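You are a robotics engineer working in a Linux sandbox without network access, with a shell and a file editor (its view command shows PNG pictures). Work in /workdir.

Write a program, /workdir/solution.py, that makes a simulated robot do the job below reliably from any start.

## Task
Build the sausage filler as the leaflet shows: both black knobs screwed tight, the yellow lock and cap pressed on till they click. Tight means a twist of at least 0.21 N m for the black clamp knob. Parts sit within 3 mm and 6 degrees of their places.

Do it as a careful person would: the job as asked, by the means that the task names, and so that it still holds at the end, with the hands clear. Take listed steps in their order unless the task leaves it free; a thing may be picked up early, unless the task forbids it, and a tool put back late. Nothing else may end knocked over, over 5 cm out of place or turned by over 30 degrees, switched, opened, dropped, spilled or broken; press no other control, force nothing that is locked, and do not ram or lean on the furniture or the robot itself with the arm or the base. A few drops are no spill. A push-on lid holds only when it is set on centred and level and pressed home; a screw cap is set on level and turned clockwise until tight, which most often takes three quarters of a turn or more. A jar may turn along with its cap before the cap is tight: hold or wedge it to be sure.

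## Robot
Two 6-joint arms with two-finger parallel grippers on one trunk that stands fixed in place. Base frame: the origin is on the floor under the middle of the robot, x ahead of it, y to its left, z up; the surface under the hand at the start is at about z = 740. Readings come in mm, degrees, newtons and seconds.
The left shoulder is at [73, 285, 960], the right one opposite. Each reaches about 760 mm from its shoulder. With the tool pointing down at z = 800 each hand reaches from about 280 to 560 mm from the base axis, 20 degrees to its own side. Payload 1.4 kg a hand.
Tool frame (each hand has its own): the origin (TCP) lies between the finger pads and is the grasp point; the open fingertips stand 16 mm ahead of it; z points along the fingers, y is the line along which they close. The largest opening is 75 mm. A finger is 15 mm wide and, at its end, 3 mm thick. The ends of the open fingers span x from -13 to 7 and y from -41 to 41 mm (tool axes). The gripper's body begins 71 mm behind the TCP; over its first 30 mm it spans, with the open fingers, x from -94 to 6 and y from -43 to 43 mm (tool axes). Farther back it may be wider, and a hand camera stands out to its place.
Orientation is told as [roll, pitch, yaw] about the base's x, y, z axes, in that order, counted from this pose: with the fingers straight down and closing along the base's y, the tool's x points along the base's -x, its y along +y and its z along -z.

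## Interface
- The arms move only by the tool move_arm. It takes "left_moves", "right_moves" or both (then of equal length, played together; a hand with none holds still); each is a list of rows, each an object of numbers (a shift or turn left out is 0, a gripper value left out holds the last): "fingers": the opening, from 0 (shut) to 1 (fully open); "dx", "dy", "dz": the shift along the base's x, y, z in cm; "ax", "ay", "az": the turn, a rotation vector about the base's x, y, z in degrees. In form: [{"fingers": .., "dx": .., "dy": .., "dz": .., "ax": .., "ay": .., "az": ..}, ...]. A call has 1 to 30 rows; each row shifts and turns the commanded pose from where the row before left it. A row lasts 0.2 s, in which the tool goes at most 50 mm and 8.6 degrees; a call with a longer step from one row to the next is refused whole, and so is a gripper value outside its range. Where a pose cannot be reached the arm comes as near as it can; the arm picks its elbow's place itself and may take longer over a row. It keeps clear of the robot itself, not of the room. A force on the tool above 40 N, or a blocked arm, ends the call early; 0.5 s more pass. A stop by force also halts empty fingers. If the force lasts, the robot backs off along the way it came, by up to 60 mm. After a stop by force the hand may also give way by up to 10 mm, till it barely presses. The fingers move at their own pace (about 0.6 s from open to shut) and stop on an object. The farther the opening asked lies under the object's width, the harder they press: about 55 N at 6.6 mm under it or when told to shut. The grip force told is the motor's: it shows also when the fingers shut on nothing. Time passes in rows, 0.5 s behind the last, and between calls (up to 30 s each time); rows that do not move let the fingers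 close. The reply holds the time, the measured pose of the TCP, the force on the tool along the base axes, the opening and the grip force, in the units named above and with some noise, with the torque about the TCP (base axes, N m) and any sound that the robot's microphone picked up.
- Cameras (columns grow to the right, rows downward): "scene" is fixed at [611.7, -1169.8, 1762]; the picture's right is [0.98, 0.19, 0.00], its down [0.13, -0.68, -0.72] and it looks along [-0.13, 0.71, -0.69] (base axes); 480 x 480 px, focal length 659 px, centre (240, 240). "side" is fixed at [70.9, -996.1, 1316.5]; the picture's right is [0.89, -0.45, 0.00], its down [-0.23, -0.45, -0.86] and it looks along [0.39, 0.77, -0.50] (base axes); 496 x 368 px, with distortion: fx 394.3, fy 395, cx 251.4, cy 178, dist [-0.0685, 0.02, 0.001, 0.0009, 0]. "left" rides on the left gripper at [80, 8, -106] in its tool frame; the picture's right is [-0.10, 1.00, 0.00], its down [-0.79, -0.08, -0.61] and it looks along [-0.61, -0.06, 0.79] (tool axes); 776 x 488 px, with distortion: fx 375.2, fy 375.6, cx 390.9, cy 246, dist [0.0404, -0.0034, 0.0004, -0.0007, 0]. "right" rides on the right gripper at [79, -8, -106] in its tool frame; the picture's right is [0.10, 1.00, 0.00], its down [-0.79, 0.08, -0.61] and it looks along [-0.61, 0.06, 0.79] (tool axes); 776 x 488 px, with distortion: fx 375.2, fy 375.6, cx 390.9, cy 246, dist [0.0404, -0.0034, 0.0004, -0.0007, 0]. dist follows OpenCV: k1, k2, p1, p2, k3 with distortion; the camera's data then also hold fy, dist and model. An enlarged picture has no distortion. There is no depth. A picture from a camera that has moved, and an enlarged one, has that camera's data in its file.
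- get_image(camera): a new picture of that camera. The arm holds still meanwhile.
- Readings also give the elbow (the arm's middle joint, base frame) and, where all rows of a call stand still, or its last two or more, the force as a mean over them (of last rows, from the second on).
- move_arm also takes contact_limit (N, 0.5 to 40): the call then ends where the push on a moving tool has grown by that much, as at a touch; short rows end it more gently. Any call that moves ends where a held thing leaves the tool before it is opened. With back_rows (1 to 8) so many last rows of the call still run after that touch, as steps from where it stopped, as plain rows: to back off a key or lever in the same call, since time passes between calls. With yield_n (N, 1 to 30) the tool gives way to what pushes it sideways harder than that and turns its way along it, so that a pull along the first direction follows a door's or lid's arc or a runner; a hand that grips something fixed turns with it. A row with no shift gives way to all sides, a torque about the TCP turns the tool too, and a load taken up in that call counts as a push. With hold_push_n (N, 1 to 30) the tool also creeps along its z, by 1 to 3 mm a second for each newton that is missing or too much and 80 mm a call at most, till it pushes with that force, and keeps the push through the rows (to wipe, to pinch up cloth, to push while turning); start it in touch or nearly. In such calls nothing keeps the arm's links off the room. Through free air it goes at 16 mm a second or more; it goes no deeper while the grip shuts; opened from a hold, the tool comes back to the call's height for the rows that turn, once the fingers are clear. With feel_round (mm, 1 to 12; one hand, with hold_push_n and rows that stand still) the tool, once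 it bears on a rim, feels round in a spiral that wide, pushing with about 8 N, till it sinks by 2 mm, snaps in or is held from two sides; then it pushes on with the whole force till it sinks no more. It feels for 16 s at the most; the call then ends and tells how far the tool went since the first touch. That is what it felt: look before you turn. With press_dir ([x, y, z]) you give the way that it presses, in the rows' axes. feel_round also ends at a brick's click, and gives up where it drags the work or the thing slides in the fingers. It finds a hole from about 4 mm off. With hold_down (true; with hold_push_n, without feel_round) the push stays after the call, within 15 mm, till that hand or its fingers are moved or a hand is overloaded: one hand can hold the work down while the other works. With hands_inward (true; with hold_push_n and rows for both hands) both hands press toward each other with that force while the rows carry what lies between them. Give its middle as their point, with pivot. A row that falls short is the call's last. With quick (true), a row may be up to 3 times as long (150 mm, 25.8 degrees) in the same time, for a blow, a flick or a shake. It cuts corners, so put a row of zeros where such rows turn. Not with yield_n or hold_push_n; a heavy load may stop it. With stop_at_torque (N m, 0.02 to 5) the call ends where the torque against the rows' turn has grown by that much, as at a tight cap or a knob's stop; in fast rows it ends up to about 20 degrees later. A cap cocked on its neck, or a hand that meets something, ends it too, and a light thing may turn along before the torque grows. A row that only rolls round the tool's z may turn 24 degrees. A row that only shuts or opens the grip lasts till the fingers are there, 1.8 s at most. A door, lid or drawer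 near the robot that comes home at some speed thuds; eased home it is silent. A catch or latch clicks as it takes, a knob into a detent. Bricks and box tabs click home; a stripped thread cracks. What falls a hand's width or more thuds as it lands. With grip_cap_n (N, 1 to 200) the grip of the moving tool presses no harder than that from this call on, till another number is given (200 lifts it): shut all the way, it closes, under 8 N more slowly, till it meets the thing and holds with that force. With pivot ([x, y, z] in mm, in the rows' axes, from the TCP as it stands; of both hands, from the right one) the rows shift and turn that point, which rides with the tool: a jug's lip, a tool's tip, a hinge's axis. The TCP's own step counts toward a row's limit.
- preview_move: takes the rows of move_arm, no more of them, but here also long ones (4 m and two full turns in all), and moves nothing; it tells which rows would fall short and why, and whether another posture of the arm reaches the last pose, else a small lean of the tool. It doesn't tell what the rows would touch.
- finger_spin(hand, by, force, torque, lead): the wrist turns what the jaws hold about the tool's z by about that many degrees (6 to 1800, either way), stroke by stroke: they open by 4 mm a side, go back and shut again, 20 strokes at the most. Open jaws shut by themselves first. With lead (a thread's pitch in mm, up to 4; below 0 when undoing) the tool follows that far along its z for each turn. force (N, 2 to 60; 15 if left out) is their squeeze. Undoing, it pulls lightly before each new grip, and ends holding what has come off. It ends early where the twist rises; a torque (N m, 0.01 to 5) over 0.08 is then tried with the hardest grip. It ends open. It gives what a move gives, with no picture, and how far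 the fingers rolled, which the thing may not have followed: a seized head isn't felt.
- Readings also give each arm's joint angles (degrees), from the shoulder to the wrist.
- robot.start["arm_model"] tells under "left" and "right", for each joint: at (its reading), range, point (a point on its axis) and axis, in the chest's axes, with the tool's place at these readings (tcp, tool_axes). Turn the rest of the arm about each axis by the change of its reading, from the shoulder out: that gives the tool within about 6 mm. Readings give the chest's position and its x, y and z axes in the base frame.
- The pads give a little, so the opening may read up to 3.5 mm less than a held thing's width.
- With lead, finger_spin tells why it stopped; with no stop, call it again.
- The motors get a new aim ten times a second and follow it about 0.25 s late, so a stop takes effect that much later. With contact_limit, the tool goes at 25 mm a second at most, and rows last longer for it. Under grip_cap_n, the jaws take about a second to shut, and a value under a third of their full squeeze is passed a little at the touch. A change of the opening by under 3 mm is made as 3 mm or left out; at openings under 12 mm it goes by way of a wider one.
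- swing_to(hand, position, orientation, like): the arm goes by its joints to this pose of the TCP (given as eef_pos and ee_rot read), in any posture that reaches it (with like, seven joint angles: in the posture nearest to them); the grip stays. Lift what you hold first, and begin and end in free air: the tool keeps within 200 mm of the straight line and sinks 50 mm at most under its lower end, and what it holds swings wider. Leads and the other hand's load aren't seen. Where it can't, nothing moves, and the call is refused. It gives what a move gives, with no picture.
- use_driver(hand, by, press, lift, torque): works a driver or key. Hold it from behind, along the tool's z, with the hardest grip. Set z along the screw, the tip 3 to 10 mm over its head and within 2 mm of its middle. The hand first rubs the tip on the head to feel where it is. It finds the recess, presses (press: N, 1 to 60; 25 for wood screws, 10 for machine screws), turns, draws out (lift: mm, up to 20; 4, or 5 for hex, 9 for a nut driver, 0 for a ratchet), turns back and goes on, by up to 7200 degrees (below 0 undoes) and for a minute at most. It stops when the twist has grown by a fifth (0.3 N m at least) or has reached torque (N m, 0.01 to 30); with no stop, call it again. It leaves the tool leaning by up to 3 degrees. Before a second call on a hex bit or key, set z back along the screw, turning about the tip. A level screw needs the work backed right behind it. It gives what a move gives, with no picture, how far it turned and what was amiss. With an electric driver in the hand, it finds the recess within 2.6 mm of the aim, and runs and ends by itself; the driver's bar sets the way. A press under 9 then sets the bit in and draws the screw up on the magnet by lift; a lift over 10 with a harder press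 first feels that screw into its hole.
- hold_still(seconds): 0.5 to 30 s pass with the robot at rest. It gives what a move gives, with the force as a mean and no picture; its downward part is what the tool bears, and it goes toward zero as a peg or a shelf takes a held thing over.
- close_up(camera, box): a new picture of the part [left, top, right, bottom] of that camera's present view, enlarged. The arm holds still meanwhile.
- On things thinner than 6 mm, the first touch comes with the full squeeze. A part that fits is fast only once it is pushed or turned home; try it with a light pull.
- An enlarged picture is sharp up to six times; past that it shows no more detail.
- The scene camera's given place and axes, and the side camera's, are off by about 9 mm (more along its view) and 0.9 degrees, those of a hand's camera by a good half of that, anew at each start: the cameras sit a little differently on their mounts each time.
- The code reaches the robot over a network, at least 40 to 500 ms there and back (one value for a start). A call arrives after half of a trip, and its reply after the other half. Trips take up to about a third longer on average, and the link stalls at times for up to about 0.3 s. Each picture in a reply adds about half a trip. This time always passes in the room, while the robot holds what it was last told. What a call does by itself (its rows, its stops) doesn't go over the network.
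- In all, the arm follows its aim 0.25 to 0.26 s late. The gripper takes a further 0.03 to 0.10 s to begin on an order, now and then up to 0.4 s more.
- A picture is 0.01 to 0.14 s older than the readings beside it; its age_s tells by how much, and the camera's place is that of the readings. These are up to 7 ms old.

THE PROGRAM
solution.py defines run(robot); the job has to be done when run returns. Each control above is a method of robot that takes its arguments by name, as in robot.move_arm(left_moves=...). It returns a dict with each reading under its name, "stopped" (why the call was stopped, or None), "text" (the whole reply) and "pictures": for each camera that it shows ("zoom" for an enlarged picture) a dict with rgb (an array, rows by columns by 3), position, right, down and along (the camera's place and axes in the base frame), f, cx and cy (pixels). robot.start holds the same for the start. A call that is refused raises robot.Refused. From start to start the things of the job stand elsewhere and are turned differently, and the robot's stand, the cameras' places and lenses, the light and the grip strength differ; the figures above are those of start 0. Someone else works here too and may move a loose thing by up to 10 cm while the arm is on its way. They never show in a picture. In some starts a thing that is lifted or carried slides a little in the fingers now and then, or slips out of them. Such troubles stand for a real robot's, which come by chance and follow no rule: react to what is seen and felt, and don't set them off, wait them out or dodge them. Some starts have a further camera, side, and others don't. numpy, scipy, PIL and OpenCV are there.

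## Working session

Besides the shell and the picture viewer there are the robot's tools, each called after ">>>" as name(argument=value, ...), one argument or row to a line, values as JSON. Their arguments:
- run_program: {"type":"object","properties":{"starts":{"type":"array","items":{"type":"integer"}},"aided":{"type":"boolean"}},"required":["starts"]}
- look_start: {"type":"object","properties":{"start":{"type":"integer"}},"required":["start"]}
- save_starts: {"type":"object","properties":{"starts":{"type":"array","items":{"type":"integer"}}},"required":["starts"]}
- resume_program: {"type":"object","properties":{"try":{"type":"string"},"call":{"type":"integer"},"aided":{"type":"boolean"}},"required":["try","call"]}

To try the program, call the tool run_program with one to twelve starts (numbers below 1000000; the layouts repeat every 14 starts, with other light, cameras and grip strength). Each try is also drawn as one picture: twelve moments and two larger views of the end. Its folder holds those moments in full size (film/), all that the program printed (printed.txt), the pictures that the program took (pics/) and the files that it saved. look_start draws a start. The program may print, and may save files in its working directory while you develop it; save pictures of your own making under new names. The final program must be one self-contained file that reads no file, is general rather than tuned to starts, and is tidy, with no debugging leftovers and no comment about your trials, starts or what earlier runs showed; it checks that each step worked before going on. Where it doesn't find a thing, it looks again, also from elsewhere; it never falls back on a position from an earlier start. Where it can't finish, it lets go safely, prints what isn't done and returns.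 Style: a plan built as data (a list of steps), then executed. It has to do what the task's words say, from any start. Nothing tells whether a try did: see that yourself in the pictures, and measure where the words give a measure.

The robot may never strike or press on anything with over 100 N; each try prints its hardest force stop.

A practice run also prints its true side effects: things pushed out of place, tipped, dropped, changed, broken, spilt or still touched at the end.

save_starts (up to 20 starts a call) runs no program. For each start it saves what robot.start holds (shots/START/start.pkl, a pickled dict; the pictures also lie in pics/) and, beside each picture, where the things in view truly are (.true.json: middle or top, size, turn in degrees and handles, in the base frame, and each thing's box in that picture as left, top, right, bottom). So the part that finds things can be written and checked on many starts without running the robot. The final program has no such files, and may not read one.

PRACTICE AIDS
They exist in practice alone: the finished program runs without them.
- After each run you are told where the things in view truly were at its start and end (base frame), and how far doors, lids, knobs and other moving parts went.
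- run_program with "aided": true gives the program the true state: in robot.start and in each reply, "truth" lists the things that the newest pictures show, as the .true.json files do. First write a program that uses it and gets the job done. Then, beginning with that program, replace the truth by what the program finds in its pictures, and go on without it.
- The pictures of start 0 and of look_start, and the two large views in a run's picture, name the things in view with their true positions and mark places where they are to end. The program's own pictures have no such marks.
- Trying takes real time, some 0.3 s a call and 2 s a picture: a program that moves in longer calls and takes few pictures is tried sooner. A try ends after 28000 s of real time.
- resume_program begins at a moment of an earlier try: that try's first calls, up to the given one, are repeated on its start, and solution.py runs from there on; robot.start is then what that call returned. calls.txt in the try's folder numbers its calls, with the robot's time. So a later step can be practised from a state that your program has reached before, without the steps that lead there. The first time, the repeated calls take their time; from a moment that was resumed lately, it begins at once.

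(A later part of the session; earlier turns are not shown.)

```bash
cd /workdir && cat src/f_calibration.py src/i_rig.py src/j_survey.py src/k_scene.py
```

```text
# ---------------------------------------------------------------- calibration

def fit_mount(arm, pictures):
    """Finds where the camera sits on the hand from pictures of the open fingers. Gives the edges' support."""
    camera = Body(None, arm.mount, (4, 4, 8, 0.6, 0.6, 0.6))
    views = [View(picture, camera) for picture in pictures]
    gap = shift(0, arm.opening / 2)
    fingers = [Body(FINGER, gap), Body(FINGER, OTHER_FINGER @ gap)]
    for view in views:
        view.tone = np.minimum(view.tone, view.grey - 0.25)
    tries = []
    for depth in (-14, -7, 0, 7, 14):
        camera.at = arm.mount @ shift(z=depth)
        tries.append((min(fit(views, fingers, reaches=(9, 5, 2.5, 1)))[0], camera.at))
    support, mount = max(tries, key=lambda item: item[0])
    if support > 0.45:
        arm.mount = arm.seen_mount = mount
    return support


def sight_base(view, guess, yaws=range(0, 180, 10), reach=80):
    """Finds the base in one view whatever the camera's error. Gives the support and the camera's pose on the base."""
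    red = hue_mask(view, "red").astype(np.uint8)
    sharp, flat = copy.copy(view), copy.copy(view)
    flat.tone = cv2.GaussianBlur(np.dstack([cv2.morphologyEx(red, cv2.MORPH_CLOSE, np.ones((3, 3)))] * 3)
                                 .astype(np.float32), (0, 0), 1.5)
    found = scan(flat, ROUGH_BASE, red, [shift(z=TABLE) @ turn("z", yaw) for yaw in yaws], guess, reach, 5.0)
    base, tries = Body(BASE, np.eye(4)), [(0, None)]

    def polish(camera):
        sharp.camera = Body(None, camera, (20, 20, 20, 4, 4, 4))
        support, count = fit([sharp], [base], reaches=(6, 3, 3, 1.5, 0.7))[0]
        tries.append((support * (count > 150), sharp.camera.at))
        return max(tries, key=lambda item: item[0])

    best = tries[0]
    for (_, at), flip in itertools.product(found[:6], (0, 180)):
        if best[0] < 0.8 or flip:
            flat.camera = Body(None, inverse(at @ turn("z", flip)) @ view.camera.at, (20, 20, 20, 4, 4, 4))
            fit([flat], [Body(ROUGH_BASE, base.at)], reaches=(24, 14, 14, 7, 3))
            best = polish(flat.camera.at)
        if best[0] >= 0.8 and flip:
            break
    for _ in range(14):
        if 0 < best[0] < 0.82:
            best = polish(nudged(shift(z=60), CHANCE.normal(0, (2, 2, 4, 1.5, 1.5, 1.5))) @ shift(z=-60) @ best[1])
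    return best


ERROR_SPREAD = np.array([0.5, 0.5, 0.4, 3, 2, 3] + [0.3] * 6 + [2.5, 4, 1.2, 0.35, 0.35, 1e-3])


def arm_model(arm, errors):
    """The joints' offsets, the camera's mount and the root's pose for errors given in units of their spread."""
    offsets, tweak, slip = (errors * ERROR_SPREAD).reshape(3, 6)
    usual = solve(arm.side, hand_at((400, 250 * arm.side, 800)))
    root = chain(arm.side, np.array([usual, usual + offsets]))[0][:, :3, 3]
    return offsets, nudged(np.eye(4), tweak) @ arm.seen_mount, nudged(shift(*root[0]), slip) @ shift(*-root[1])


def calibrate(arms, rounds):
    """Fits the arms' errors to rounds of sightings (arm, its joints, its camera's pose on the base).

    The base stands still within a round. Gives its pose in the last one, and each sighting's miss there.
    """
    count, middle = len(ERROR_SPREAD) * len(arms), np.array([0, 0, 60.0])
    sightings = [sighting for sightings in rounds for sighting in sightings]
    turn_of = np.repeat(np.arange(len(rounds)), [len(sightings) for sightings in rounds])
    joints = np.array([sensed for _, sensed, _ in sightings])
    backwards = np.array([inverse(camera) for _, _, camera in sightings])

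    def bases(x):
        found = np.zeros_like(backwards)
        for arm, errors in zip(arms, x[:count].reshape(len(arms), -1)):
            offsets, mount, root = arm_model(arm, errors)
            own = [sighting[0] is arm for sighting in sightings]
            found[own] = root @ chain(arm.side, joints[own] + offsets)[0] @ mount @ backwards[own]
        return found

    def misses(x):
        places = np.array([turn("z", -yaw) @ shift(-px, -py, -TABLE) for px, py, yaw in x[count:].reshape(-1, 3)])
        seen = places[turn_of] @ bases(x)
        spins = Rotation.from_matrix(seen[:, :3, :3]).as_rotvec(degrees=True)
        return np.c_[(seen[:, :3, :3] @ middle + seen[:, :3, 3] - middle) / 0.55, spins / 0.16]

    x = np.zeros(count)
    for base in bases(x)[np.searchsorted(turn_of, np.arange(len(rounds)))]:
        x = np.r_[x, base[:2, 3], bearing(base[:, 0])]
    for loss in ("soft_l1", "cauchy"):
        x = least_squares(lambda x: np.r_[x[:count], misses(x).ravel()], x, loss=loss, f_scale=3, max_nfev=20).x
    for arm, errors in zip(arms, x[:count].reshape(len(arms), -1)):
        arm.offsets, arm.mount, arm.root = arm_model(arm, errors)
    return shift(*x[-3:-1], TABLE) @ turn("z", x[-1]), np.abs(misses(x)[-len(rounds[-1]):]).max(1)


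# ---------------------------------------------------------------- the robot's controls

class Rig:
    """The robot with both arms, driven by joint paths."""

    def __init__(self, robot):
        self.robot = robot
        self.arms = [Arm(name, robot.start) for name in ("left", "right")]
        self.heard = ""

    def other(self, arm):
        return self.arms[arm is self.arms[0]]

    def call(self, control, moving, **arguments):
        """Runs a control and takes in its readings. Tells whether it ran to its end."""
        reply = getattr(self.robot, control)(**arguments)
        ended = not reply["stopped"] and "commanded pose is now" not in reply["text"]
        for arm in self.arms:
            arm.read(reply, arm in moving and not (ended and control == "move_arm"))
        self.heard = reply["text"]
        return ended

    def send(self, aims, rest=0, **options):
        """Leads arms through their aims together and lets them rest for some rows."""
        rows = {arm: arm.rows(path) for arm, path in aims.items()}
        count = max(map(len, rows.values())) + rest
        for arm, path in aims.items():
            rows[arm] += [{}] * (count - len(rows[arm]))
            arm.aim = path[-1]
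        return all(self.call("move_arm", aims, **{arm.name + "_moves": rows[arm][k:k + 30] for arm in aims}, **options)
                   for k in range(0, count, 30))

    def follow(self, paths, pace=35.0, rest=3, free=True, force=(0, 0, 0), **options):
        """Leads arms along joint paths; free tells that they touch nothing."""
        spread = paced([arm.side for arm in paths], list(paths.values()), pace)
        ended = self.send({arm: arm.aims(path, force) for arm, path in zip(paths, spread)}, rest, **options)
        for arm in paths if ended and free else ():
            arm.learn()
        return ended

    def swing(self, goals, rest=3):
        """Leads arms together straight to these joint angles."""
        return self.follow({arm: np.linspace(arm.joints, goal, 40) for arm, goal in goals.items()}, rest=rest)

    def fingers(self, arm, gap, **options):
        row = {"fingers": float(np.clip(gap / WIDEST, 0, 1))}
        return self.call("move_arm", [arm], **{arm.name + "_moves": [row]}, **options)

    def picture(self, arm, points=None):
        """A picture of the hand's camera, enlarged as far as it still holds these points."""
        zoom = 1.0
        if points is not None:
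            local = carry(inverse(arm.tool @ arm.mount), points)
            focal, centre, size = arm.lens
            pixels = (local[:, :2] / np.maximum(local[:, 2:], 20) * focal + centre).clip(0, size)
            zoom = min(5.0, (size / (np.ptp(pixels, axis=0) + 30)).min())
        if zoom < 1.25:
            picture = self.robot.get_image(camera=arm.name)["pictures"][arm.name]
        else:
            half = size / zoom / 2
            middle = ((pixels.min(0) + pixels.max(0)) / 2).clip(half, size - half)
            picture = self.robot.close_up(camera=arm.name, box=np.r_[middle - half, middle + half].tolist())["pictures"]["zoom"]
        arm.locate(camera_pose(picture) @ inverse(arm.told_mount))
        return picture

    def look(self, arm, points=None):
        picture = self.picture(arm, points)
        return arm.view(picture)


# ---------------------------------------------------------------- the first look round

SURVEY = ((35, 220, 0, -45), (35, 400, 7, 45), (10, 440, 12, 45), (0, 330, 4, 0), (-10, 440, 12, -45),
          (-35, 400, 7, -45), (-35, 220, 0, 45))
CLEAR_HEIGHT = 972.0


def around(point, size):
    return np.asarray(point) + size * np.array(list(itertools.product((-1, 1), repeat=3)))


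def vantages(arm, point, distances, tilts, count=2500):
    """Postures from which the hand's camera has the point in view, clear of the fingers."""
    turned = (turns(2, CHANCE.uniform(-110, 110, count)) @ turns(1, -CHANCE.uniform(*tilts, count))
              @ FINGERS_DOWN[:3, :3] @ turns(0, CHANCE.uniform(-25, 25, count)))
    ray = arm.mount[:3, :3] @ (0, -0.29, 0.96)
    tools = np.tile(np.eye(4), (count, 1, 1))
    tools[:, :3, :3] = turned
    tools[:, :3, 3] = point - turned @ arm.mount[:3, 3] - CHANCE.uniform(*distances, (count, 1)) * (turned @ ray)
    joints = arm.solve(tools)
    return joints[(headroom(joints) > 10) & (tools[:, 0, 3] > 240) & (tools[:, 1, 3] * arm.side > -150)]


def stays_high(arm, goal):
    tools = arm.tools(np.linspace(arm.joints, goal, 9))
    lowest = (tools[:, 2:3, :3] @ hand_skin(arm.opening)[::5].T + tools[:, 2:3, 3:]).min((1, 2))
    return lowest[-1] > CLEAR_HEIGHT and lowest.min() > min(CLEAR_HEIGHT - 15, lowest[0] - 1)


def rest_posture(arm):
    return arm.posture(45 * arm.side, 230, 0, -30 * arm.side, 1000)


def measure_cameras(rig):
    """Finds where each camera sits on its hand, and shuts the fingers out of its way."""
    pictures = {arm: [] for arm in rig.arms}
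    for posture in ((0, 230, -3, 0), (10, 300, 2, 0), SURVEY[0]):
        rig.swing({arm: arm.posture(*posture) for arm in rig.arms})
        for arm in rig.arms:
            pictures[arm].append(rig.picture(arm))
    for arm in rig.arms:
        fit_mount(arm, pictures[arm])
        rig.fingers(arm, 0)


def sweep(rig, offset=0.0):
    """Pictures of the whole table, each with its arm and that arm's readings."""
    shots = []
    for swing, *posture in SURVEY:
        rig.swing({arm: arm.posture(swing + offset, *posture) for arm in rig.arms})
        pictures = [rig.picture(arm) for arm in rig.arms]
        shots += [(arm, arm.sensed, picture) for arm, picture in zip(rig.arms, pictures)]
    rig.swing({arm: rest_posture(arm) for arm in rig.arms})
    return shots


def view_of(shot):
    arm, sensed, picture = shot
    then = copy.copy(arm)
    then.sensed, then.opening = sensed, 0.0
    return then.view(picture)


def spot_base(shots):
    """Roughly where the base stands: the largest red patch that turns out to have its shape."""
    patches = []
    for k, shot in enumerate(shots):
        view = view_of(shot)
        _, _, stats, middles = cv2.connectedComponentsWithStats(hue_mask(view, "red").astype(np.uint8))
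        for area, ray in zip(stats[1:, cv2.CC_STAT_AREA], view.rays(middles[1:])):
            depth = (TABLE + 35 - view.eye[2]) / min(ray[2], -1e-6)
            if depth < 700 and area * (depth / view.focal[0]) ** 2 > 6000:
                patches.append((area * depth, k, (view.eye + depth * ray)[:2]))
    for _, k, spot in sorted(patches, key=lambda patch: -patch[0])[:8]:
        view = view_of(shots[k])
        support, camera = sight_base(view, spot)
        if support > 0.62:
            return (view.camera.at @ inverse(camera))[:2, 3]
    return None


def calibrate_on_base(rig, spot):
    """Looks at the base from many postures to learn the arms' errors. Gives the base's pose."""
    middle, sightings = np.r_[spot, TABLE + 50], []
    for arm in rig.arms:
        choices, used, good = vantages(arm, middle, (280, 600), (-45, 25)), [arm.joints], 0
        for _ in range(8):
            novelty = np.min([np.linalg.norm((choices - q) * (1, 1, 0.5, 1, 1.5, 0.7), axis=1) for q in used], 0)
            goal = next((choices[k] for k in np.argsort(-novelty) if stays_high(arm, choices[k])), None)
            if goal is None or good == 4:
                break
            used.append(goal)
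            rig.swing({arm: goal})
            support, camera = sight_base(rig.look(arm, around(middle, 85)), spot)
            if support > 0.74:
                sightings.append((arm, arm.sensed, camera))
                good += 1
        if good < 2:
            raise Failed(f"the {arm.name} hand's camera cannot make out the base")
        rig.swing({arm: arm.posture(0, 280, 8, 0, 1020)})
        rig.swing({arm: rest_posture(arm)})
    return calibrate(rig.arms, [sightings])[0]


# ---------------------------------------------------------------- what stands where

CELL, CORNER, CELLS = 4.0, np.array([100.0, -800.0]), (225, 400)
GROUND = np.dstack([*np.meshgrid(*(low + CELL * np.arange(n) for low, n in zip(CORNER, CELLS))),
                    np.full(CELLS[::-1], TABLE)])


def on_map(image, points):
    cells = np.rint((np.asarray(points)[..., :2] - CORNER) / CELL).astype(int).clip(0, np.subtract(CELLS, 1))
    return image[cells[..., 1], cells[..., 0]]


def morph(mask, operation, size):
    disc = cv2.getStructuringElement(cv2.MORPH_ELLIPSE, (size, size))
    return cv2.morphologyEx(mask.astype(np.uint8), operation, disc) > 0


def floor_maps(shots):
    """For each cell of the table: how far the pictures agree that it is bare, and that it bears wood."""
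    bare, wood, seen = np.zeros((3, *CELLS[::-1]))
    for shot in shots:
        view = view_of(shot)
        edges = cv2.morphologyEx(cv2.GaussianBlur(view.tone[..., 1], (0, 0), 1), cv2.MORPH_GRADIENT, np.ones((3, 3)))
        plain = morph(hue_mask(view, "grey") & (edges < 0.065), cv2.MORPH_OPEN, 7)
        weight = (view.project(GROUND)[1] > 50) * (300 / np.linalg.norm(GROUND - view.eye, axis=2)) ** 3
        for total, mask, level in ((bare, plain, 0), (wood, hue_mask(view, "wood"), 7), (seen, view.clear, 0)):
            total += weight * from_above(view, mask.astype(np.float32), TABLE + level, CORNER, CELLS, CELL)
    return bare / (seen + 1e-3), wood / (seen + 1e-3)


def table_top(bare):
    """The cells of the table: the hull of the largest bare patch."""
    patches = cv2.findContours(morph(bare > 0.6, cv2.MORPH_OPEN, 7).astype(np.uint8), cv2.RETR_EXTERNAL,
                               cv2.CHAIN_APPROX_SIMPLE)[0]
    hull = cv2.convexHull(max(patches, key=cv2.contourArea))
    return cv2.fillConvexPoly(np.zeros(bare.shape, np.uint8), hull, 1) > 0


def find_leaflet(bare):
    """The leaflet: a straight foot with bare table before it and print behind it."""
    dark, reach, best = (1 - bare).astype(np.float32), 64, (-1, None)
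    offsets = np.dstack(np.meshgrid(*[CELL * np.arange(-reach, reach + 1)] * 2))
    for yaw in range(-70, 71, 2):
        depth, along = np.moveaxis(offsets @ turn("z", yaw)[:2, :2], 2, 0)
        strips = [((depth > low) & (depth < high) & (np.abs(along) < 210)).astype(np.float32)
                  for low, high in ((-24, -10), (-4, 4), (10, 110))]
        before, foot, behind = (cv2.filter2D(dark, -1, strip / strip.sum()) for strip in strips)
        score = (foot - before) * np.minimum(np.minimum(behind, 0.9 - behind), 0.3)
        row, column = np.unravel_index(score.argmax(), score.shape)
        if score[row, column] > best[0]:
            best = (score[row, column], shift(*GROUND[row, column]) @ turn("z", yaw))
    return Body(LEAFLET, best[1])


class Part(Body):
    """A part of the filler; its seat is its pose on the base once it is built in."""

    def __init__(self, kind, at):
        super().__init__(kind.shape, at)
        self.kind, self.seat = kind, None


def judge(view, mask, kind, at, others, play=5.0):
    """Fits a lying part to a view. Gives the edges' support, the share of the part in view, and the pose."""
    body = Body(kind.shape, at, (play, play, 0.7, 1, 1, 6))
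    skin = carry(at, kind.shape.skin[:150])
    share = view.sees(skin, others).mean()
    if share < 0.4:
        return 0.0, 0.0, at
    support = fit([view], [body], others, (play, 2.5, 1.2))[0][0]
    skin = carry(body.at @ inverse(at), skin)
    pixels = view.project(skin[view.sees(skin, (body, *others))])[0].astype(int)
    hue = mask[pixels[:, 1], pixels[:, 0]].mean() if len(pixels) else 0.0
    return support * min(hue / 0.55, 1), share, body.at


def spot_parts(view, mask, kind, stances, spot, reach, others, least=0.2):
    """The poses round a spot at which one view may show such a part, with their support."""
    found, tried = [], []
    step = float(np.clip(kind.shape.reach / 12, 1.5, 3))
    for score, at in scan(view, kind.shape, mask.astype(np.uint8), stances, spot, reach, step)[:40]:
        if len(tried) < 3 and score > least and all(norm(between(at, old) * (1, 1, 1, .3, .3, .3)) > 12 for old in tried):
            tried.append(at)
            least = max(least, 0.7 * score)
            support, _, at = judge(view, mask, kind, at, others)
            found.append((support, at))
    return [item for item in found if item[0] > 0.45]


def lying(kind, level):
    return shift(z=TABLE + level) @ kind.yaws @ kind.lying


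def find_parts(shots, stances, marks, others, depth):
    """Looks for the kinds of parts, in their stances, in the best few pictures of each marked patch of the table.

    Gives parts, each with how well all pictures bear it out.
    """
    spots, counts = np.unique(np.round(GROUND[marks][:, :2] / 100) * 100, axis=0, return_counts=True)
    spots, sights, guesses = spots[counts > 5], [], []
    if not len(spots) or not stances:
        return []
    corners = np.array([around((*spot, TABLE + 20), np.array([50, 50, 20])) for spot in spots])
    for shot in shots:
        view = view_of(shot)
        seen = view.sees(corners.reshape(-1, 3), others).reshape(len(spots), -1).mean(1)
        sights.append(np.sqrt(seen) / np.linalg.norm(corners.mean(1) - view.eye, axis=1))
    for shot, sight in zip(shots, sights):
        view = view_of(shot)
        masks = {hue: hue_mask(view, hue) for hue in {kind.hue for kind in stances}}
        for spot, kind in itertools.product(spots[sight > np.sort(sights, 0)[-depth - 1]], stances):
            found = spot_parts(view, masks[kind.hue], kind, stances[kind], spot, 58, others)
            guesses += [(support, Part(kind, at)) for support, at in found]
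    kept = []
    for _, part in sorted(guesses, key=lambda guess: -guess[0]):
        if all(old.kind is not part.kind or norm(old.middle - part.middle) > 6 for old in kept):
            kept.append(part)
    merits = np.zeros((len(kept), 2))
    for shot in shots:
        view = view_of(shot)
        masks = {hue: hue_mask(view, hue) for hue in {kind.hue for kind in stances}}
        for merit, part in zip(merits, kept):
            support, share, _ = judge(view, masks[part.kind.hue], part.kind, part.at, others)
            merit += share * (300 / norm(part.middle - view.eye)) ** 2 * np.array([support, 1])
    return sorted(zip(merits[:, 0] / (merits[:, 1] + 0.1), kept), key=lambda item: -item[0])


def footprint(body, margin):
    """The cells of the table that lie under a body or near it."""
    cells = np.rint((body.skin[:, :2] - CORNER) / CELL).astype(np.int32)
    mask = cv2.fillConvexPoly(np.zeros(CELLS[::-1], np.uint8), cv2.convexHull(cells), 1)
    return morph(mask, cv2.MORPH_DILATE, 2 * int(margin / CELL) + 1)


def distance_map(free):
    return cv2.distanceTransform(free.astype(np.uint8), cv2.DIST_L2, 5) * CELL - CELL / 2


class Boards:
    """The low wooden rests, as far as the floor map shows them."""

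    def __init__(self, wood):
        self.away = distance_map(~wood)

    def gaps(self, points):
        return np.maximum(on_map(self.away, points), points[:, 2] - TABLE - 15)


class Scene:
    """Where things stand, as last seen."""

    def __init__(self, base):
        self.base, self.parts = Body(BASE, base), []
        self.leaflet = self.boards = self.room = None
        self.rests = {}

    @property
    def built(self):
        return [part for part in self.parts if part.seat is not None]

    @property
    def loose(self):
        return [part for part in self.parts if part.seat is None]

    def move_base(self, at):
        self.base.at = at
        for part in self.built:
            part.at = at @ part.seat

    def work(self):
        """The base and all that is built on it, as one body that stands level."""
        whole = Group([Body(BASE, np.eye(4)), *(Body(part.shape, part.seat) for part in self.built)])
        return Body(whole, shift(*self.base.at[:3, 3]) @ turn("z", bearing(self.base.at[:, 0])), (3, 3, 3, 0.25, 0.25, 0.7))

    def bodies(self, *without):
        return [body for body in (self.base, self.leaflet, *self.rests.values(), *self.parts) if body not in without]

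    def obstacles(self, *without):
        return [body for body in (self.boards, *self.bodies()) if body not in without]

    def lacks(self, kind):
        return kind.count - sum(part.kind is kind for part in self.parts)

    def take_in(self, shots):
        """Finds the loose parts anew in pictures of the whole table and, the first time, what else stands on it."""
        bare, wood = floor_maps(shots)
        top, first = table_top(bare), self.leaflet is None
        self.leaflet = self.leaflet or find_leaflet(bare)
        self.parts = self.built
        reach = np.minimum(*(np.linalg.norm(GROUND[..., :2] - SHOULDER[:2] * (1, side), axis=2) for side in (1, -1)))
        marks = (bare < 0.72) & (reach < 770) & (GROUND[..., 0] > 180) & morph(top, cv2.MORPH_ERODE, 5)
        marks = morph(marks & ~footprint(self.leaflet, 8) & ~footprint(self.base, 12), cv2.MORPH_OPEN, 3)
        for kinds, depth in ((KINDS[:-2], 2), (KINDS[-2:], 2), (KINDS, 8)):
            stances = {kind: lying(kind, kind.perch) for kind in kinds if self.lacks(kind)}
            for merit, part in find_parts(shots, stances, marks, self.bodies(), depth):
                apart = all(min(old.distance(part.skin).min(), part.distance(old.skin).min()) > -3 for old in self.parts)
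                if merit > 0.5 and apart and self.lacks(part.kind):
                    self.parts.append(part)
                    marks &= ~footprint(part, 14)
            marks &= ~morph(wood > 0.3, cv2.MORPH_DILATE, 3)
        if first:
            self.map_out(shots, top, wood > 0.3)

    def map_out(self, shots, top, wood):
        """Notes the rests, and how far each cell of the table is from them, the leaflet and the table's edge."""
        for part in self.parts:
            level = shift(*part.at[:2, 3], TABLE) @ turn("z", bearing(part.at[:, 0]))
            if part.kind is BRIDGE:
                self.rests[BRIDGE] = Body(BRIDGE_REST, level)
            if part.kind is RING:
                self.rests[RING] = find_seal_board(shots, level, self.bodies())
            if part.kind.hue == "yellow":
                wood &= ~footprint(part, 12)
        fixed = np.any([footprint(body, 0) for body in (self.leaflet, *self.rests.values())], 0)
        wood = morph(morph(wood & ~morph(fixed, cv2.MORPH_DILATE, 9), cv2.MORPH_CLOSE, 5), cv2.MORPH_OPEN, 5)
        self.boards = Boards(wood)
        self.room = distance_map(top & ~wood & ~fixed & (GROUND[..., 0] > 175))


def find_seal_board(shots, guess, others):
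    """The board under the ring, with its two rails."""
    tries = [Body(SEAL_BOARD, guess @ turn("z", yaw)) for yaw in range(0, 180, 10)]
    merits = np.zeros(len(tries))
    for view in map(view_of, shots):
        if view.sees(tries[0].skin[:100], others).mean() > 0.5 and norm(guess[:3, 3] - view.eye) < 550:
            for k, board in enumerate(tries):
                support, count = fit([view], [Body(SEAL_BOARD, board.at, (3, 3, 1, 1, 1, 4))], others, (5, 2.5, 1.2))[0]
                merits[k] += support * count
    return tries[int((2 * merits + np.roll(merits, 1) + np.roll(merits, -1)).argmax())]
```

```bash
cd /workdir && cat src/l_planning.py
```

```text
# ---------------------------------------------------------------- keeping clear

LINK_RADIUS = 44.0
HAND_MARGINS = np.r_[np.tile(np.interp(FINGER_POINTS[:, 2], (-60, -5), (6, 1)), 2), np.full(len(HOUSING_POINTS), 7.0)]
TABLE_MARGINS = np.r_[np.tile(np.interp(FINGER_POINTS[:, 2], (-50, 0), (4, -2.5)), 2), np.zeros(len(HOUSING_POINTS))]


def link_points(arm, joints):
    """Points on the axes of the upper arm, the forearm, the wrist and its motor."""
    places = carry(arm.root, chain(arm.side, joints)[1])
    shares = [np.linspace(0, 1, count + 1)[1:, None] for count in (8, 8, 3, 3)]
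    links = [places[..., k:k + 1, :] * (1 - share) + places[..., k + 1:k + 2, :] * share for k, share in enumerate(shares)]
    return np.concatenate(links, -2)[..., 3:, :]


class Limb:
    """An arm and its load, standing still, as a thing to keep clear of."""

    def __init__(self, arm, rise=0.0):
        self.links = link_points(arm, arm.joints) + rise * UP
        bodies = [Body(HOUSING, arm.tool), *arm.hand()[:2], *filter(None, [arm.held])]
        self.bodies = [Body(body.shape, shift(z=rise) @ body.at) for body in bodies]

    def gaps(self, points):
        gaps = np.min([body.gaps(points) for body in self.bodies], 0)
        near = ((points > self.links.min(0) - 120) & (points < self.links.max(0) + 120)).all(1)
        away = np.linalg.norm(points[near, None] - self.links, axis=2).min(1) - LINK_RADIUS
        gaps[near] = np.minimum(gaps[near], away)
        return gaps - 10


def clearance(arm, joints, opening, obstacles, load=None):
    """How much room, beyond the least that it needs, the arm has in each of these postures."""
    joints = np.atleast_2d(joints)
    own = hand_skin(opening) if load is None else np.vstack([hand_skin(opening), load])
    tools, links = arm.tools(joints), link_points(arm, joints)
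    points = np.concatenate([own @ tools[:, :3, :3].transpose(0, 2, 1) + tools[:, None, :3, 3], links], 1)
    rest = np.r_[np.zeros(len(own) - len(HAND_MARGINS)), np.full(links.shape[1], LINK_RADIUS + 5)]
    gaps = np.min([thing.gaps(points.reshape(-1, 3)) for thing in (Body(STAND, np.eye(4)), *obstacles)], 0)
    return np.minimum(gaps.reshape(len(joints), -1) - np.r_[HAND_MARGINS, rest],
                      points[..., 2] - TABLE - np.r_[TABLE_MARGINS, rest]).min(1)


def strain(arm, joints):
    """How awkward postures are for fine work; without end where they cannot be taken."""
    room, joints = headroom(joints), np.nan_to_num(joints)
    tools, places = chain(arm.side, joints)
    radius = np.linalg.norm((tools[..., :3, 3] - arm.shoulder)[..., :2], axis=-1)
    cost = (5 / np.maximum(room, 1) + ((joints[..., 4] - 90) / 45) ** 2 + (joints[..., 5] / 110) ** 2
            + (radius / 520) ** 4 + (210 / np.maximum(radius, 1)) ** 4)
    clear = STAND.distance(places[..., 2:, :]).min(-1) > LINK_RADIUS + 12
    return np.where((room > 2.5) & clear, cost, np.inf)


def straight(arm, start, goal, step=6.0):
    """The joints along a straight line between two poses of the tool."""
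    move = between(start, goal)
    count = int(max(norm(move[:3]) / step, norm(move[3:]) / 3)) + 2
    return arm.solve(np.array([nudged(start, share * move) for share in np.linspace(0, 1, count)]))


def route(arm, goal, obstacles, margin=16.0):
    """Postures through which the arm gets to the goal with room to spare; None if there is no way."""
    load = None if arm.held is None else carry(arm.grip, arm.held.shape.skin[:350])
    ends = np.array([arm.joints, goal])
    end_tools, end_room = arm.tools(ends), clearance(arm, ends, arm.opening, obstacles, load)

    def passable(a, b):
        joints = np.linspace(a, b, int(np.abs(b - a).max() / 1.5) + 2)
        for some in (joints[::6], joints):
            away = np.linalg.norm(arm.tools(some)[:, None, :3, 3] - end_tools[:, :3, 3], axis=2)
            need = np.minimum(margin, (end_room - 3 + 0.2 * away).min(1))
            if (clearance(arm, some, arm.opening, obstacles, load) < need).any():
                return False
        return True

    if passable(*ends):
        return list(ends)
    nodes = [*ends]
    for tool, joints in zip(end_tools, ends):
        for rise, back, tilt in itertools.product((45, 100, 170, 240), (0, 70, 150), (0, 14)):
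            own = turn("z", -arm.side * joints[0])[:3, :3]
            nodes.append(arm.solve(nudged(tool, np.r_[own @ (-back, 0, rise), own @ (0, -tilt, 0)])))
    for _ in range(40):
        swing = -arm.side * CHANCE.uniform(ends[:, 0].min() - 12, ends[:, 0].max() + 12)
        nodes.append(arm.posture(swing, *CHANCE.uniform((230, 0, 0, 880), (560, 45, 0, 1120))))
        nodes[-1][5] = CHANCE.uniform(*np.sort(ends[:, 5]))
    nodes = np.array(nodes[2:])[np.isfinite(strain(arm, np.array(nodes[2:])))]
    nodes = np.vstack([ends, nodes[clearance(arm, nodes, arm.opening, obstacles, load) > 0.6 * margin]])
    costs = np.linalg.norm((nodes[:, None] - nodes) * (1, 1, 0.8, 0.7, 0.7, 0.5), axis=2) + 15
    checked = {(0, 1)}
    costs[0, 1] = costs[1, 0] = np.inf
    for _ in range(250):
        before, way = dijkstra(costs, indices=1, return_predecessors=True)[1], [0]
        while before[way[-1]] >= 0:
            way.append(before[way[-1]])
        if len(way) == 1:
            return None
        for a, b in zip(way, way[1:]):
            if (a, b) not in checked and not passable(nodes[a], nodes[b]):
                costs[a, b] = costs[b, a] = np.inf
                break
            checked.add((a, b))
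        else:
            return list(nodes[way])
    return None


def watch_posts(watcher, arm, scene, spot, sink):
    """Postures, best first, from which the watcher's camera sees the arm's work at a spot and leaves it room."""
    choices = vantages(watcher, spot, (190, 560), (0, 65), 6000)
    rays = (watcher.tools(choices) @ watcher.mount)[:, :3, 3] - spot
    own, away = (arm.tool @ arm.mount)[:2, 3] - spot[:2], np.linalg.norm(rays, axis=1)
    alike = rays[:, :2] @ own / norm(own) / np.linalg.norm(rays[:, :2], axis=1)
    costs = away / 250 + alike ** 2 + ((rays[:, 2] / away - 0.55) / 0.3) ** 2 + 0.15 * strain(watcher, choices)
    limbs = [Limb(arm, rise) for rise in (-sink, 0, 30)]
    things = [scene.base, *scene.parts]
    marks = [arm.held.skin[:40]] if arm.held else []
    marks.append(np.vstack([thing.skin for thing in (scene.base, *scene.built)]))
    marks[-1] = marks[-1][np.argsort(np.linalg.norm(marks[-1] - spot, axis=1))[:400:10]]
    posts = []
    for k in np.argsort(costs)[:240]:
        if len(posts) < 25 and clearance(watcher, choices[k], 0, [*scene.obstacles(), *limbs])[0] > 22:
            hidden = [np.any([body.hides(spot + rays[k], points) for body in (*limbs[1].bodies, *things)], 0).mean()
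                      for points in marks]
            posts.append((costs[k] + 3 * sum(hidden), k))
    return [choices[k] for _, k in sorted(posts)]


# ---------------------------------------------------------------- choosing how to hold a part

HOVER = 40.0


@dataclass
class Move:
    """How a part goes from one place to another: both poses are those on which the grip lies."""
    arm: Arm
    grip: Grip
    source: np.ndarray
    goal: np.ndarray
    cost: float


def freed(grip):
    """The fingers' gap that lets go of a part."""
    return min(grip.width + np.clip(grip.opening - grip.width, -12, 12), WIDEST)


def hold_costs(arm, grips, poses, rise):
    """The strain of each grip on each pose, there and lifted."""
    tools = poses[None] @ np.array([grip.tool for grip in grips])[:, None]
    return (strain(arm, arm.solve(tools)) + strain(arm, arm.solve(shift(z=rise) @ tools))) / 2


def has_room(arm, tool, opening, rise, obstacles):
    """Whether the hand can come straight down to this pose."""
    joints = arm.solve(np.array([shift(z=z) @ tool for z in spaced(0, rise, 14)]))
    return all(clearance(arm, some, opening, obstacles).min() > 0 for some in (joints[:1], joints[1:]))


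def plan_move(arms, part, goal, rise, obstacles, later, rough=False, effort=260):
    """The easiest way for one arm to take a part among the obstacles and to set it down among the later ones."""
    kind = part.kind
    grips = [grip for grip in kind.grips if rough or not grip.rough]
    sources, goals = part.at @ kind.symmetry, goal @ kind.symmetry
    options = []
    for arm in arms:
        taking, setting = hold_costs(arm, grips, sources, HOVER), 1.5 * hold_costs(arm, grips, goals, rise)
        options += [(grip.cost + a.min() + b.min(), arm, grip, a, b) for grip, a, b in zip(grips, taking, setting)]
    best, checks = None, itertools.count()

    def easiest(arm, grip, poses, costs, opening, rise, obstacles):
        for k in np.argsort(costs):
            tool = poses[k] @ grip.tool
            if (np.isfinite(costs[k]) and next(checks) < effort and has_room(arm, tool, opening, rise, obstacles)
                    and has_room(arm, tool, grip.width, 1, [thing for thing in obstacles if thing is not part])):
                return poses[k], costs[k]
        return None, np.inf

    for least, arm, grip, taking, setting in sorted(options, key=lambda option: option[0]):
        if least >= (best.cost if best else np.inf):
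            break
        source, first = easiest(arm, grip, sources, taking, grip.opening, HOVER, obstacles)
        if source is not None:
            target, second = easiest(arm, grip, goals, setting, freed(grip), rise, later)
            if grip.cost + first + second < (best.cost if best else np.inf):
                best = Move(arm, grip, source, target, grip.cost + first + second)
    return best


def parking_places(scene, part, taken, count=400):
    """Poses at which a part would lie free on the table, outside the cells that are taken."""
    for body in scene.bodies(part):
        taken = taken | footprint(body, 8 + 0.25 * (body.skin[:, 2].max() - TABLE))
    room = np.minimum(scene.room, distance_map(~taken))
    outline = carry(part.kind.lying, part.shape.skin[:80])
    spots = GROUND[(room > 30) & (GROUND[..., 0] > 240) & (GROUND[..., 0] < 620) & (np.abs(GROUND[..., 1]) < 600)]
    places = [shift(*spot) @ turn("z", CHANCE.uniform(0, 360)) for spot in CHANCE.permutation(spots)[:count]]
    places = [(on_map(room, carry(place, outline)).min(), place @ part.kind.lying) for place in places]
    return [(25 / free, place) for free, place in places if free > 18]


def plan_parking(arms, scene, part, taken, obstacles, seat=None, rise=0.0):
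    """A way to lay a part on a free spot; if it has a seat, on one from where it can be brought there."""
    kind, later = part.kind, scene.obstacles(part)
    sources, fine = part.at @ kind.symmetry, [grip for grip in kind.grips if not grip.rough]
    takers = [(arm, grip, grip.cost + costs.min()) for arm in arms
              for grip, costs in zip(kind.grips, hold_costs(arm, kind.grips, sources, HOVER))
              if np.isfinite(costs.min()) and any(has_room(arm, sources[k] @ grip.tool, grip.opening, HOVER, obstacles)
                                                  for k in np.argsort(costs)[:8] if np.isfinite(costs[k]))]
    takers = sorted(takers, key=lambda taker: taker[2])[:24]
    if not takers:
        return None
    seating = {arm: 0 if seat is None else hold_costs(arm, fine, seat @ kind.symmetry, rise).min(1) for arm in arms}
    choices = []
    for cost, place in parking_places(scene, part, taken)[:120]:
        poses = place @ kind.symmetry[::len(kind.symmetry) // 8 + 1]
        for arm in {taker[0] for taker in takers}:
            grips, costs = zip(*(taker[1:] for taker in takers if taker[0] is arm))
            there = (hold_costs(arm, grips, poses, HOVER).min(1) + costs).min()
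            if np.isfinite(there):
                onward = min((hold_costs(other, fine, poses, HOVER).min(1) + seating[other]).min() for other in arms)
                choices.append((cost + there + onward + norm((place - part.at)[:3, 3]) / 400, place))
    for cost, place in sorted(choices, key=lambda choice: choice[0])[:10]:
        parked = Part(kind, place)
        onward = seat is None or plan_move(arms, parked, seat, rise, [*later, parked], later)
        move = np.isfinite(cost) and onward and plan_move(arms, part, place, HOVER, obstacles, later, True)
        if move:
            return move
    return None


# ---------------------------------------------------------------- choosing where the base goes

PLATE = np.vstack([np.c_[spaced(-95, 95, 12), np.full(17, y)] for y in (-70, -5, 60)]
                  + [np.c_[np.full(12, x), spaced(-70, 60, 12)] for x in (-95, 95)])
SPOUT = np.c_[np.zeros(6), np.linspace(-80, -160, 6)]
SWAY = 95.0


def placed(states, points):
    """Points of the base on the table for states (x, y, yaw) of the base."""
    return np.asarray(points, float) @ turns(2, states[..., 2])[..., :2, :2].swapaxes(-1, -2) + states[..., None, :2]


def state_pose(states):
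    poses = np.zeros(states.shape[:-1] + (4, 4))
    poses[..., :3, :3], poses[..., :2, 3], poses[..., 2:, 3] = turns(2, states[..., 2]), states[..., :2], (TABLE, 1)
    return poses


def drawn(states, rods, pulls, steps=12):
    """The states that the base passes when one of its rods is drawn straight across the table."""
    passed = []
    for _ in range(steps):
        lever = rods[:, None] * ROD_X * turns(2, states[:, 2])[:, :2, 0]
        across = lever[:, ::-1] * (-1, 1)
        spin = (across * pulls).sum(1) / steps / (SWAY ** 2 + ROD_X ** 2)
        states = states + np.c_[pulls / steps - spin[:, None] * across, np.degrees(spin)]
        passed.append(states)
    return np.array(passed)


def bench_costs(arms, states):
    """How awkward the work is with the base in these states."""
    poses = state_pose(states)[:, None]

    def least(tools):
        return np.min([strain(arm, arm.solve(poses @ np.array(tools))).min(1) for arm in arms], 0)

    cost = least([hand_at((0, -59, 85), heading, 61) for heading in (90, -90)])
    cost += least([hand_at((0, 0, 325), heading, tilt) for heading in range(0, 360, 30) for tilt in (18, 30)])
    for rod in placed(states, [(ROD_X, 0), (-ROD_X, 0)]).swapaxes(0, 1):
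        radius = np.min([np.linalg.norm(rod - arm.shoulder[:2], axis=1) for arm in arms], 0)
        cost += (np.maximum(radius - 375, 0) / 14) ** 2 + (np.maximum(245 - radius, 0) / 14) ** 2
        cost += (np.maximum(275 - rod[:, 0], 0) / 14) ** 2
    return cost


def plan_draws(arms, scene, count=5000):
    """Ways to draw the base to a better place, best first: (rod, pull, parts in the way, cells swept)."""
    start = np.r_[scene.base.at[:2, 3], bearing(scene.base.at[:, 0])]
    states, stages = np.tile(start, (count, 1)), []
    least = min(12, on_map(scene.room, placed(start, PLATE)).min() - 2)
    costs, fine = np.zeros(count), np.ones(count, bool)
    rooms = [distance_map(~footprint(part, 0)) for part in scene.loose]
    spare = [min(12, on_map(room, placed(start, PLATE)).min() - 3) for room in rooms]
    touched = np.zeros((count, len(rooms)), bool)
    for stage in range(2):
        rods = CHANCE.choice((-1, 1), count)
        hitch = states[:, :2] + rods[:, None] * ROD_X * turns(2, states[:, 2])[:, :2, 0]
        pulls = CHANCE.uniform((250, -330), (480, 330), (count, 2)) - hitch
        pulls *= (CHANCE.uniform(0.2, 1.2, count).clip(0, 1) * (stage == 0 or CHANCE.random(count) < 0.6))[:, None]
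        passed = drawn(states, rods, pulls)
        length = np.linalg.norm(pulls, axis=1)
        reach = [np.array([np.linalg.norm(spot - arm.shoulder[:2], axis=1) for spot in (hitch, hitch + pulls)])
                 for arm in arms]
        fine &= (length == 0) | np.any([((radii > 290) & (radii < 680)).all(0) for radii in reach], 0) & (length < 300)
        plates = placed(passed, PLATE)
        fine &= on_map(scene.room, plates).min((0, 2)) > least
        for k, room in enumerate(rooms):
            touched[fine, k] |= on_map(room, plates[:, fine]).min((0, 2)) < spare[k]
        costs += (length > 0) * 1.5 + length / 300
        states = passed[-1]
        stages.append((rods, pulls, passed))
    fine = np.flatnonzero(fine)
    costs = costs[fine] + bench_costs(arms, states[fine]) + 2.0 * touched[fine].sum(1)
    idle, plans = bench_costs(arms, start[None])[0], []
    for cost, k in sorted(zip(costs, fine))[:40]:
        if cost < idle - 1:
            passed = np.vstack([start, *(passed[:, k] for _, _, passed in stages)])
            swept = np.zeros(CELLS[::-1], np.uint8)
            for plate in placed(passed, np.vstack([PLATE, SPOUT])):
                cv2.fillConvexPoly(swept, cv2.convexHull(np.rint((plate - CORNER) / CELL).astype(np.int32)), 1)
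            plans.append(Draw(stages[0][0][k], stages[0][1][k], state_pose(passed[:13:4]),
                              [part for part, hit in zip(scene.loose, touched[k]) if hit], morph(swept, cv2.MORPH_DILATE, 11), cost))
    return plans


@dataclass
class Draw:
    """One pull on a rod: the poses that the base passes, the parts in its way, and the cells that it will sweep."""
    rod: int
    pull: np.ndarray
    poses: np.ndarray
    in_the_way: list
    swept: np.ndarray
    cost: float


def plan_hitch(arms, draw, obstacles):
    """The arm and the tool's poses for a draw: before the rod, on it, at the pull's end, and clear again."""
    options = []
    rods = [carry(at, (draw.rod * ROD_X, 0, 0)) for at in draw.poses]
    for arm, skew, tilt, height in itertools.product(arms, range(-60, 61, 15), (56, 64), (85, 100, 115)):
        tools = [hand_at(rod + height * UP, bearing(rod - arm.shoulder) + skew, tilt) @ shift(z=-7) for rod in rods]
        away = [shift(*-42 * tool[:2, 2] / norm(tool[:2, 2])) @ tool for tool in (tools[0], tools[-1])]
        tools = np.array([away[0], *tools, away[1]])
        options.append((strain(arm, arm.solve(tools)).mean() + (height - 85) / 40, arm, tools))
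    for cost, arm, tools in sorted(options, key=lambda option: option[0]):
        checks = zip(arm.solve(tools), [draw.poses[0], *draw.poses, draw.poses[-1]])
        if np.isfinite(cost) and all(clearance(arm, joints, 30, [*obstacles, Body(BASE, at)])[0] > 0 for joints, at in checks):
            return arm, tools
    return None
```

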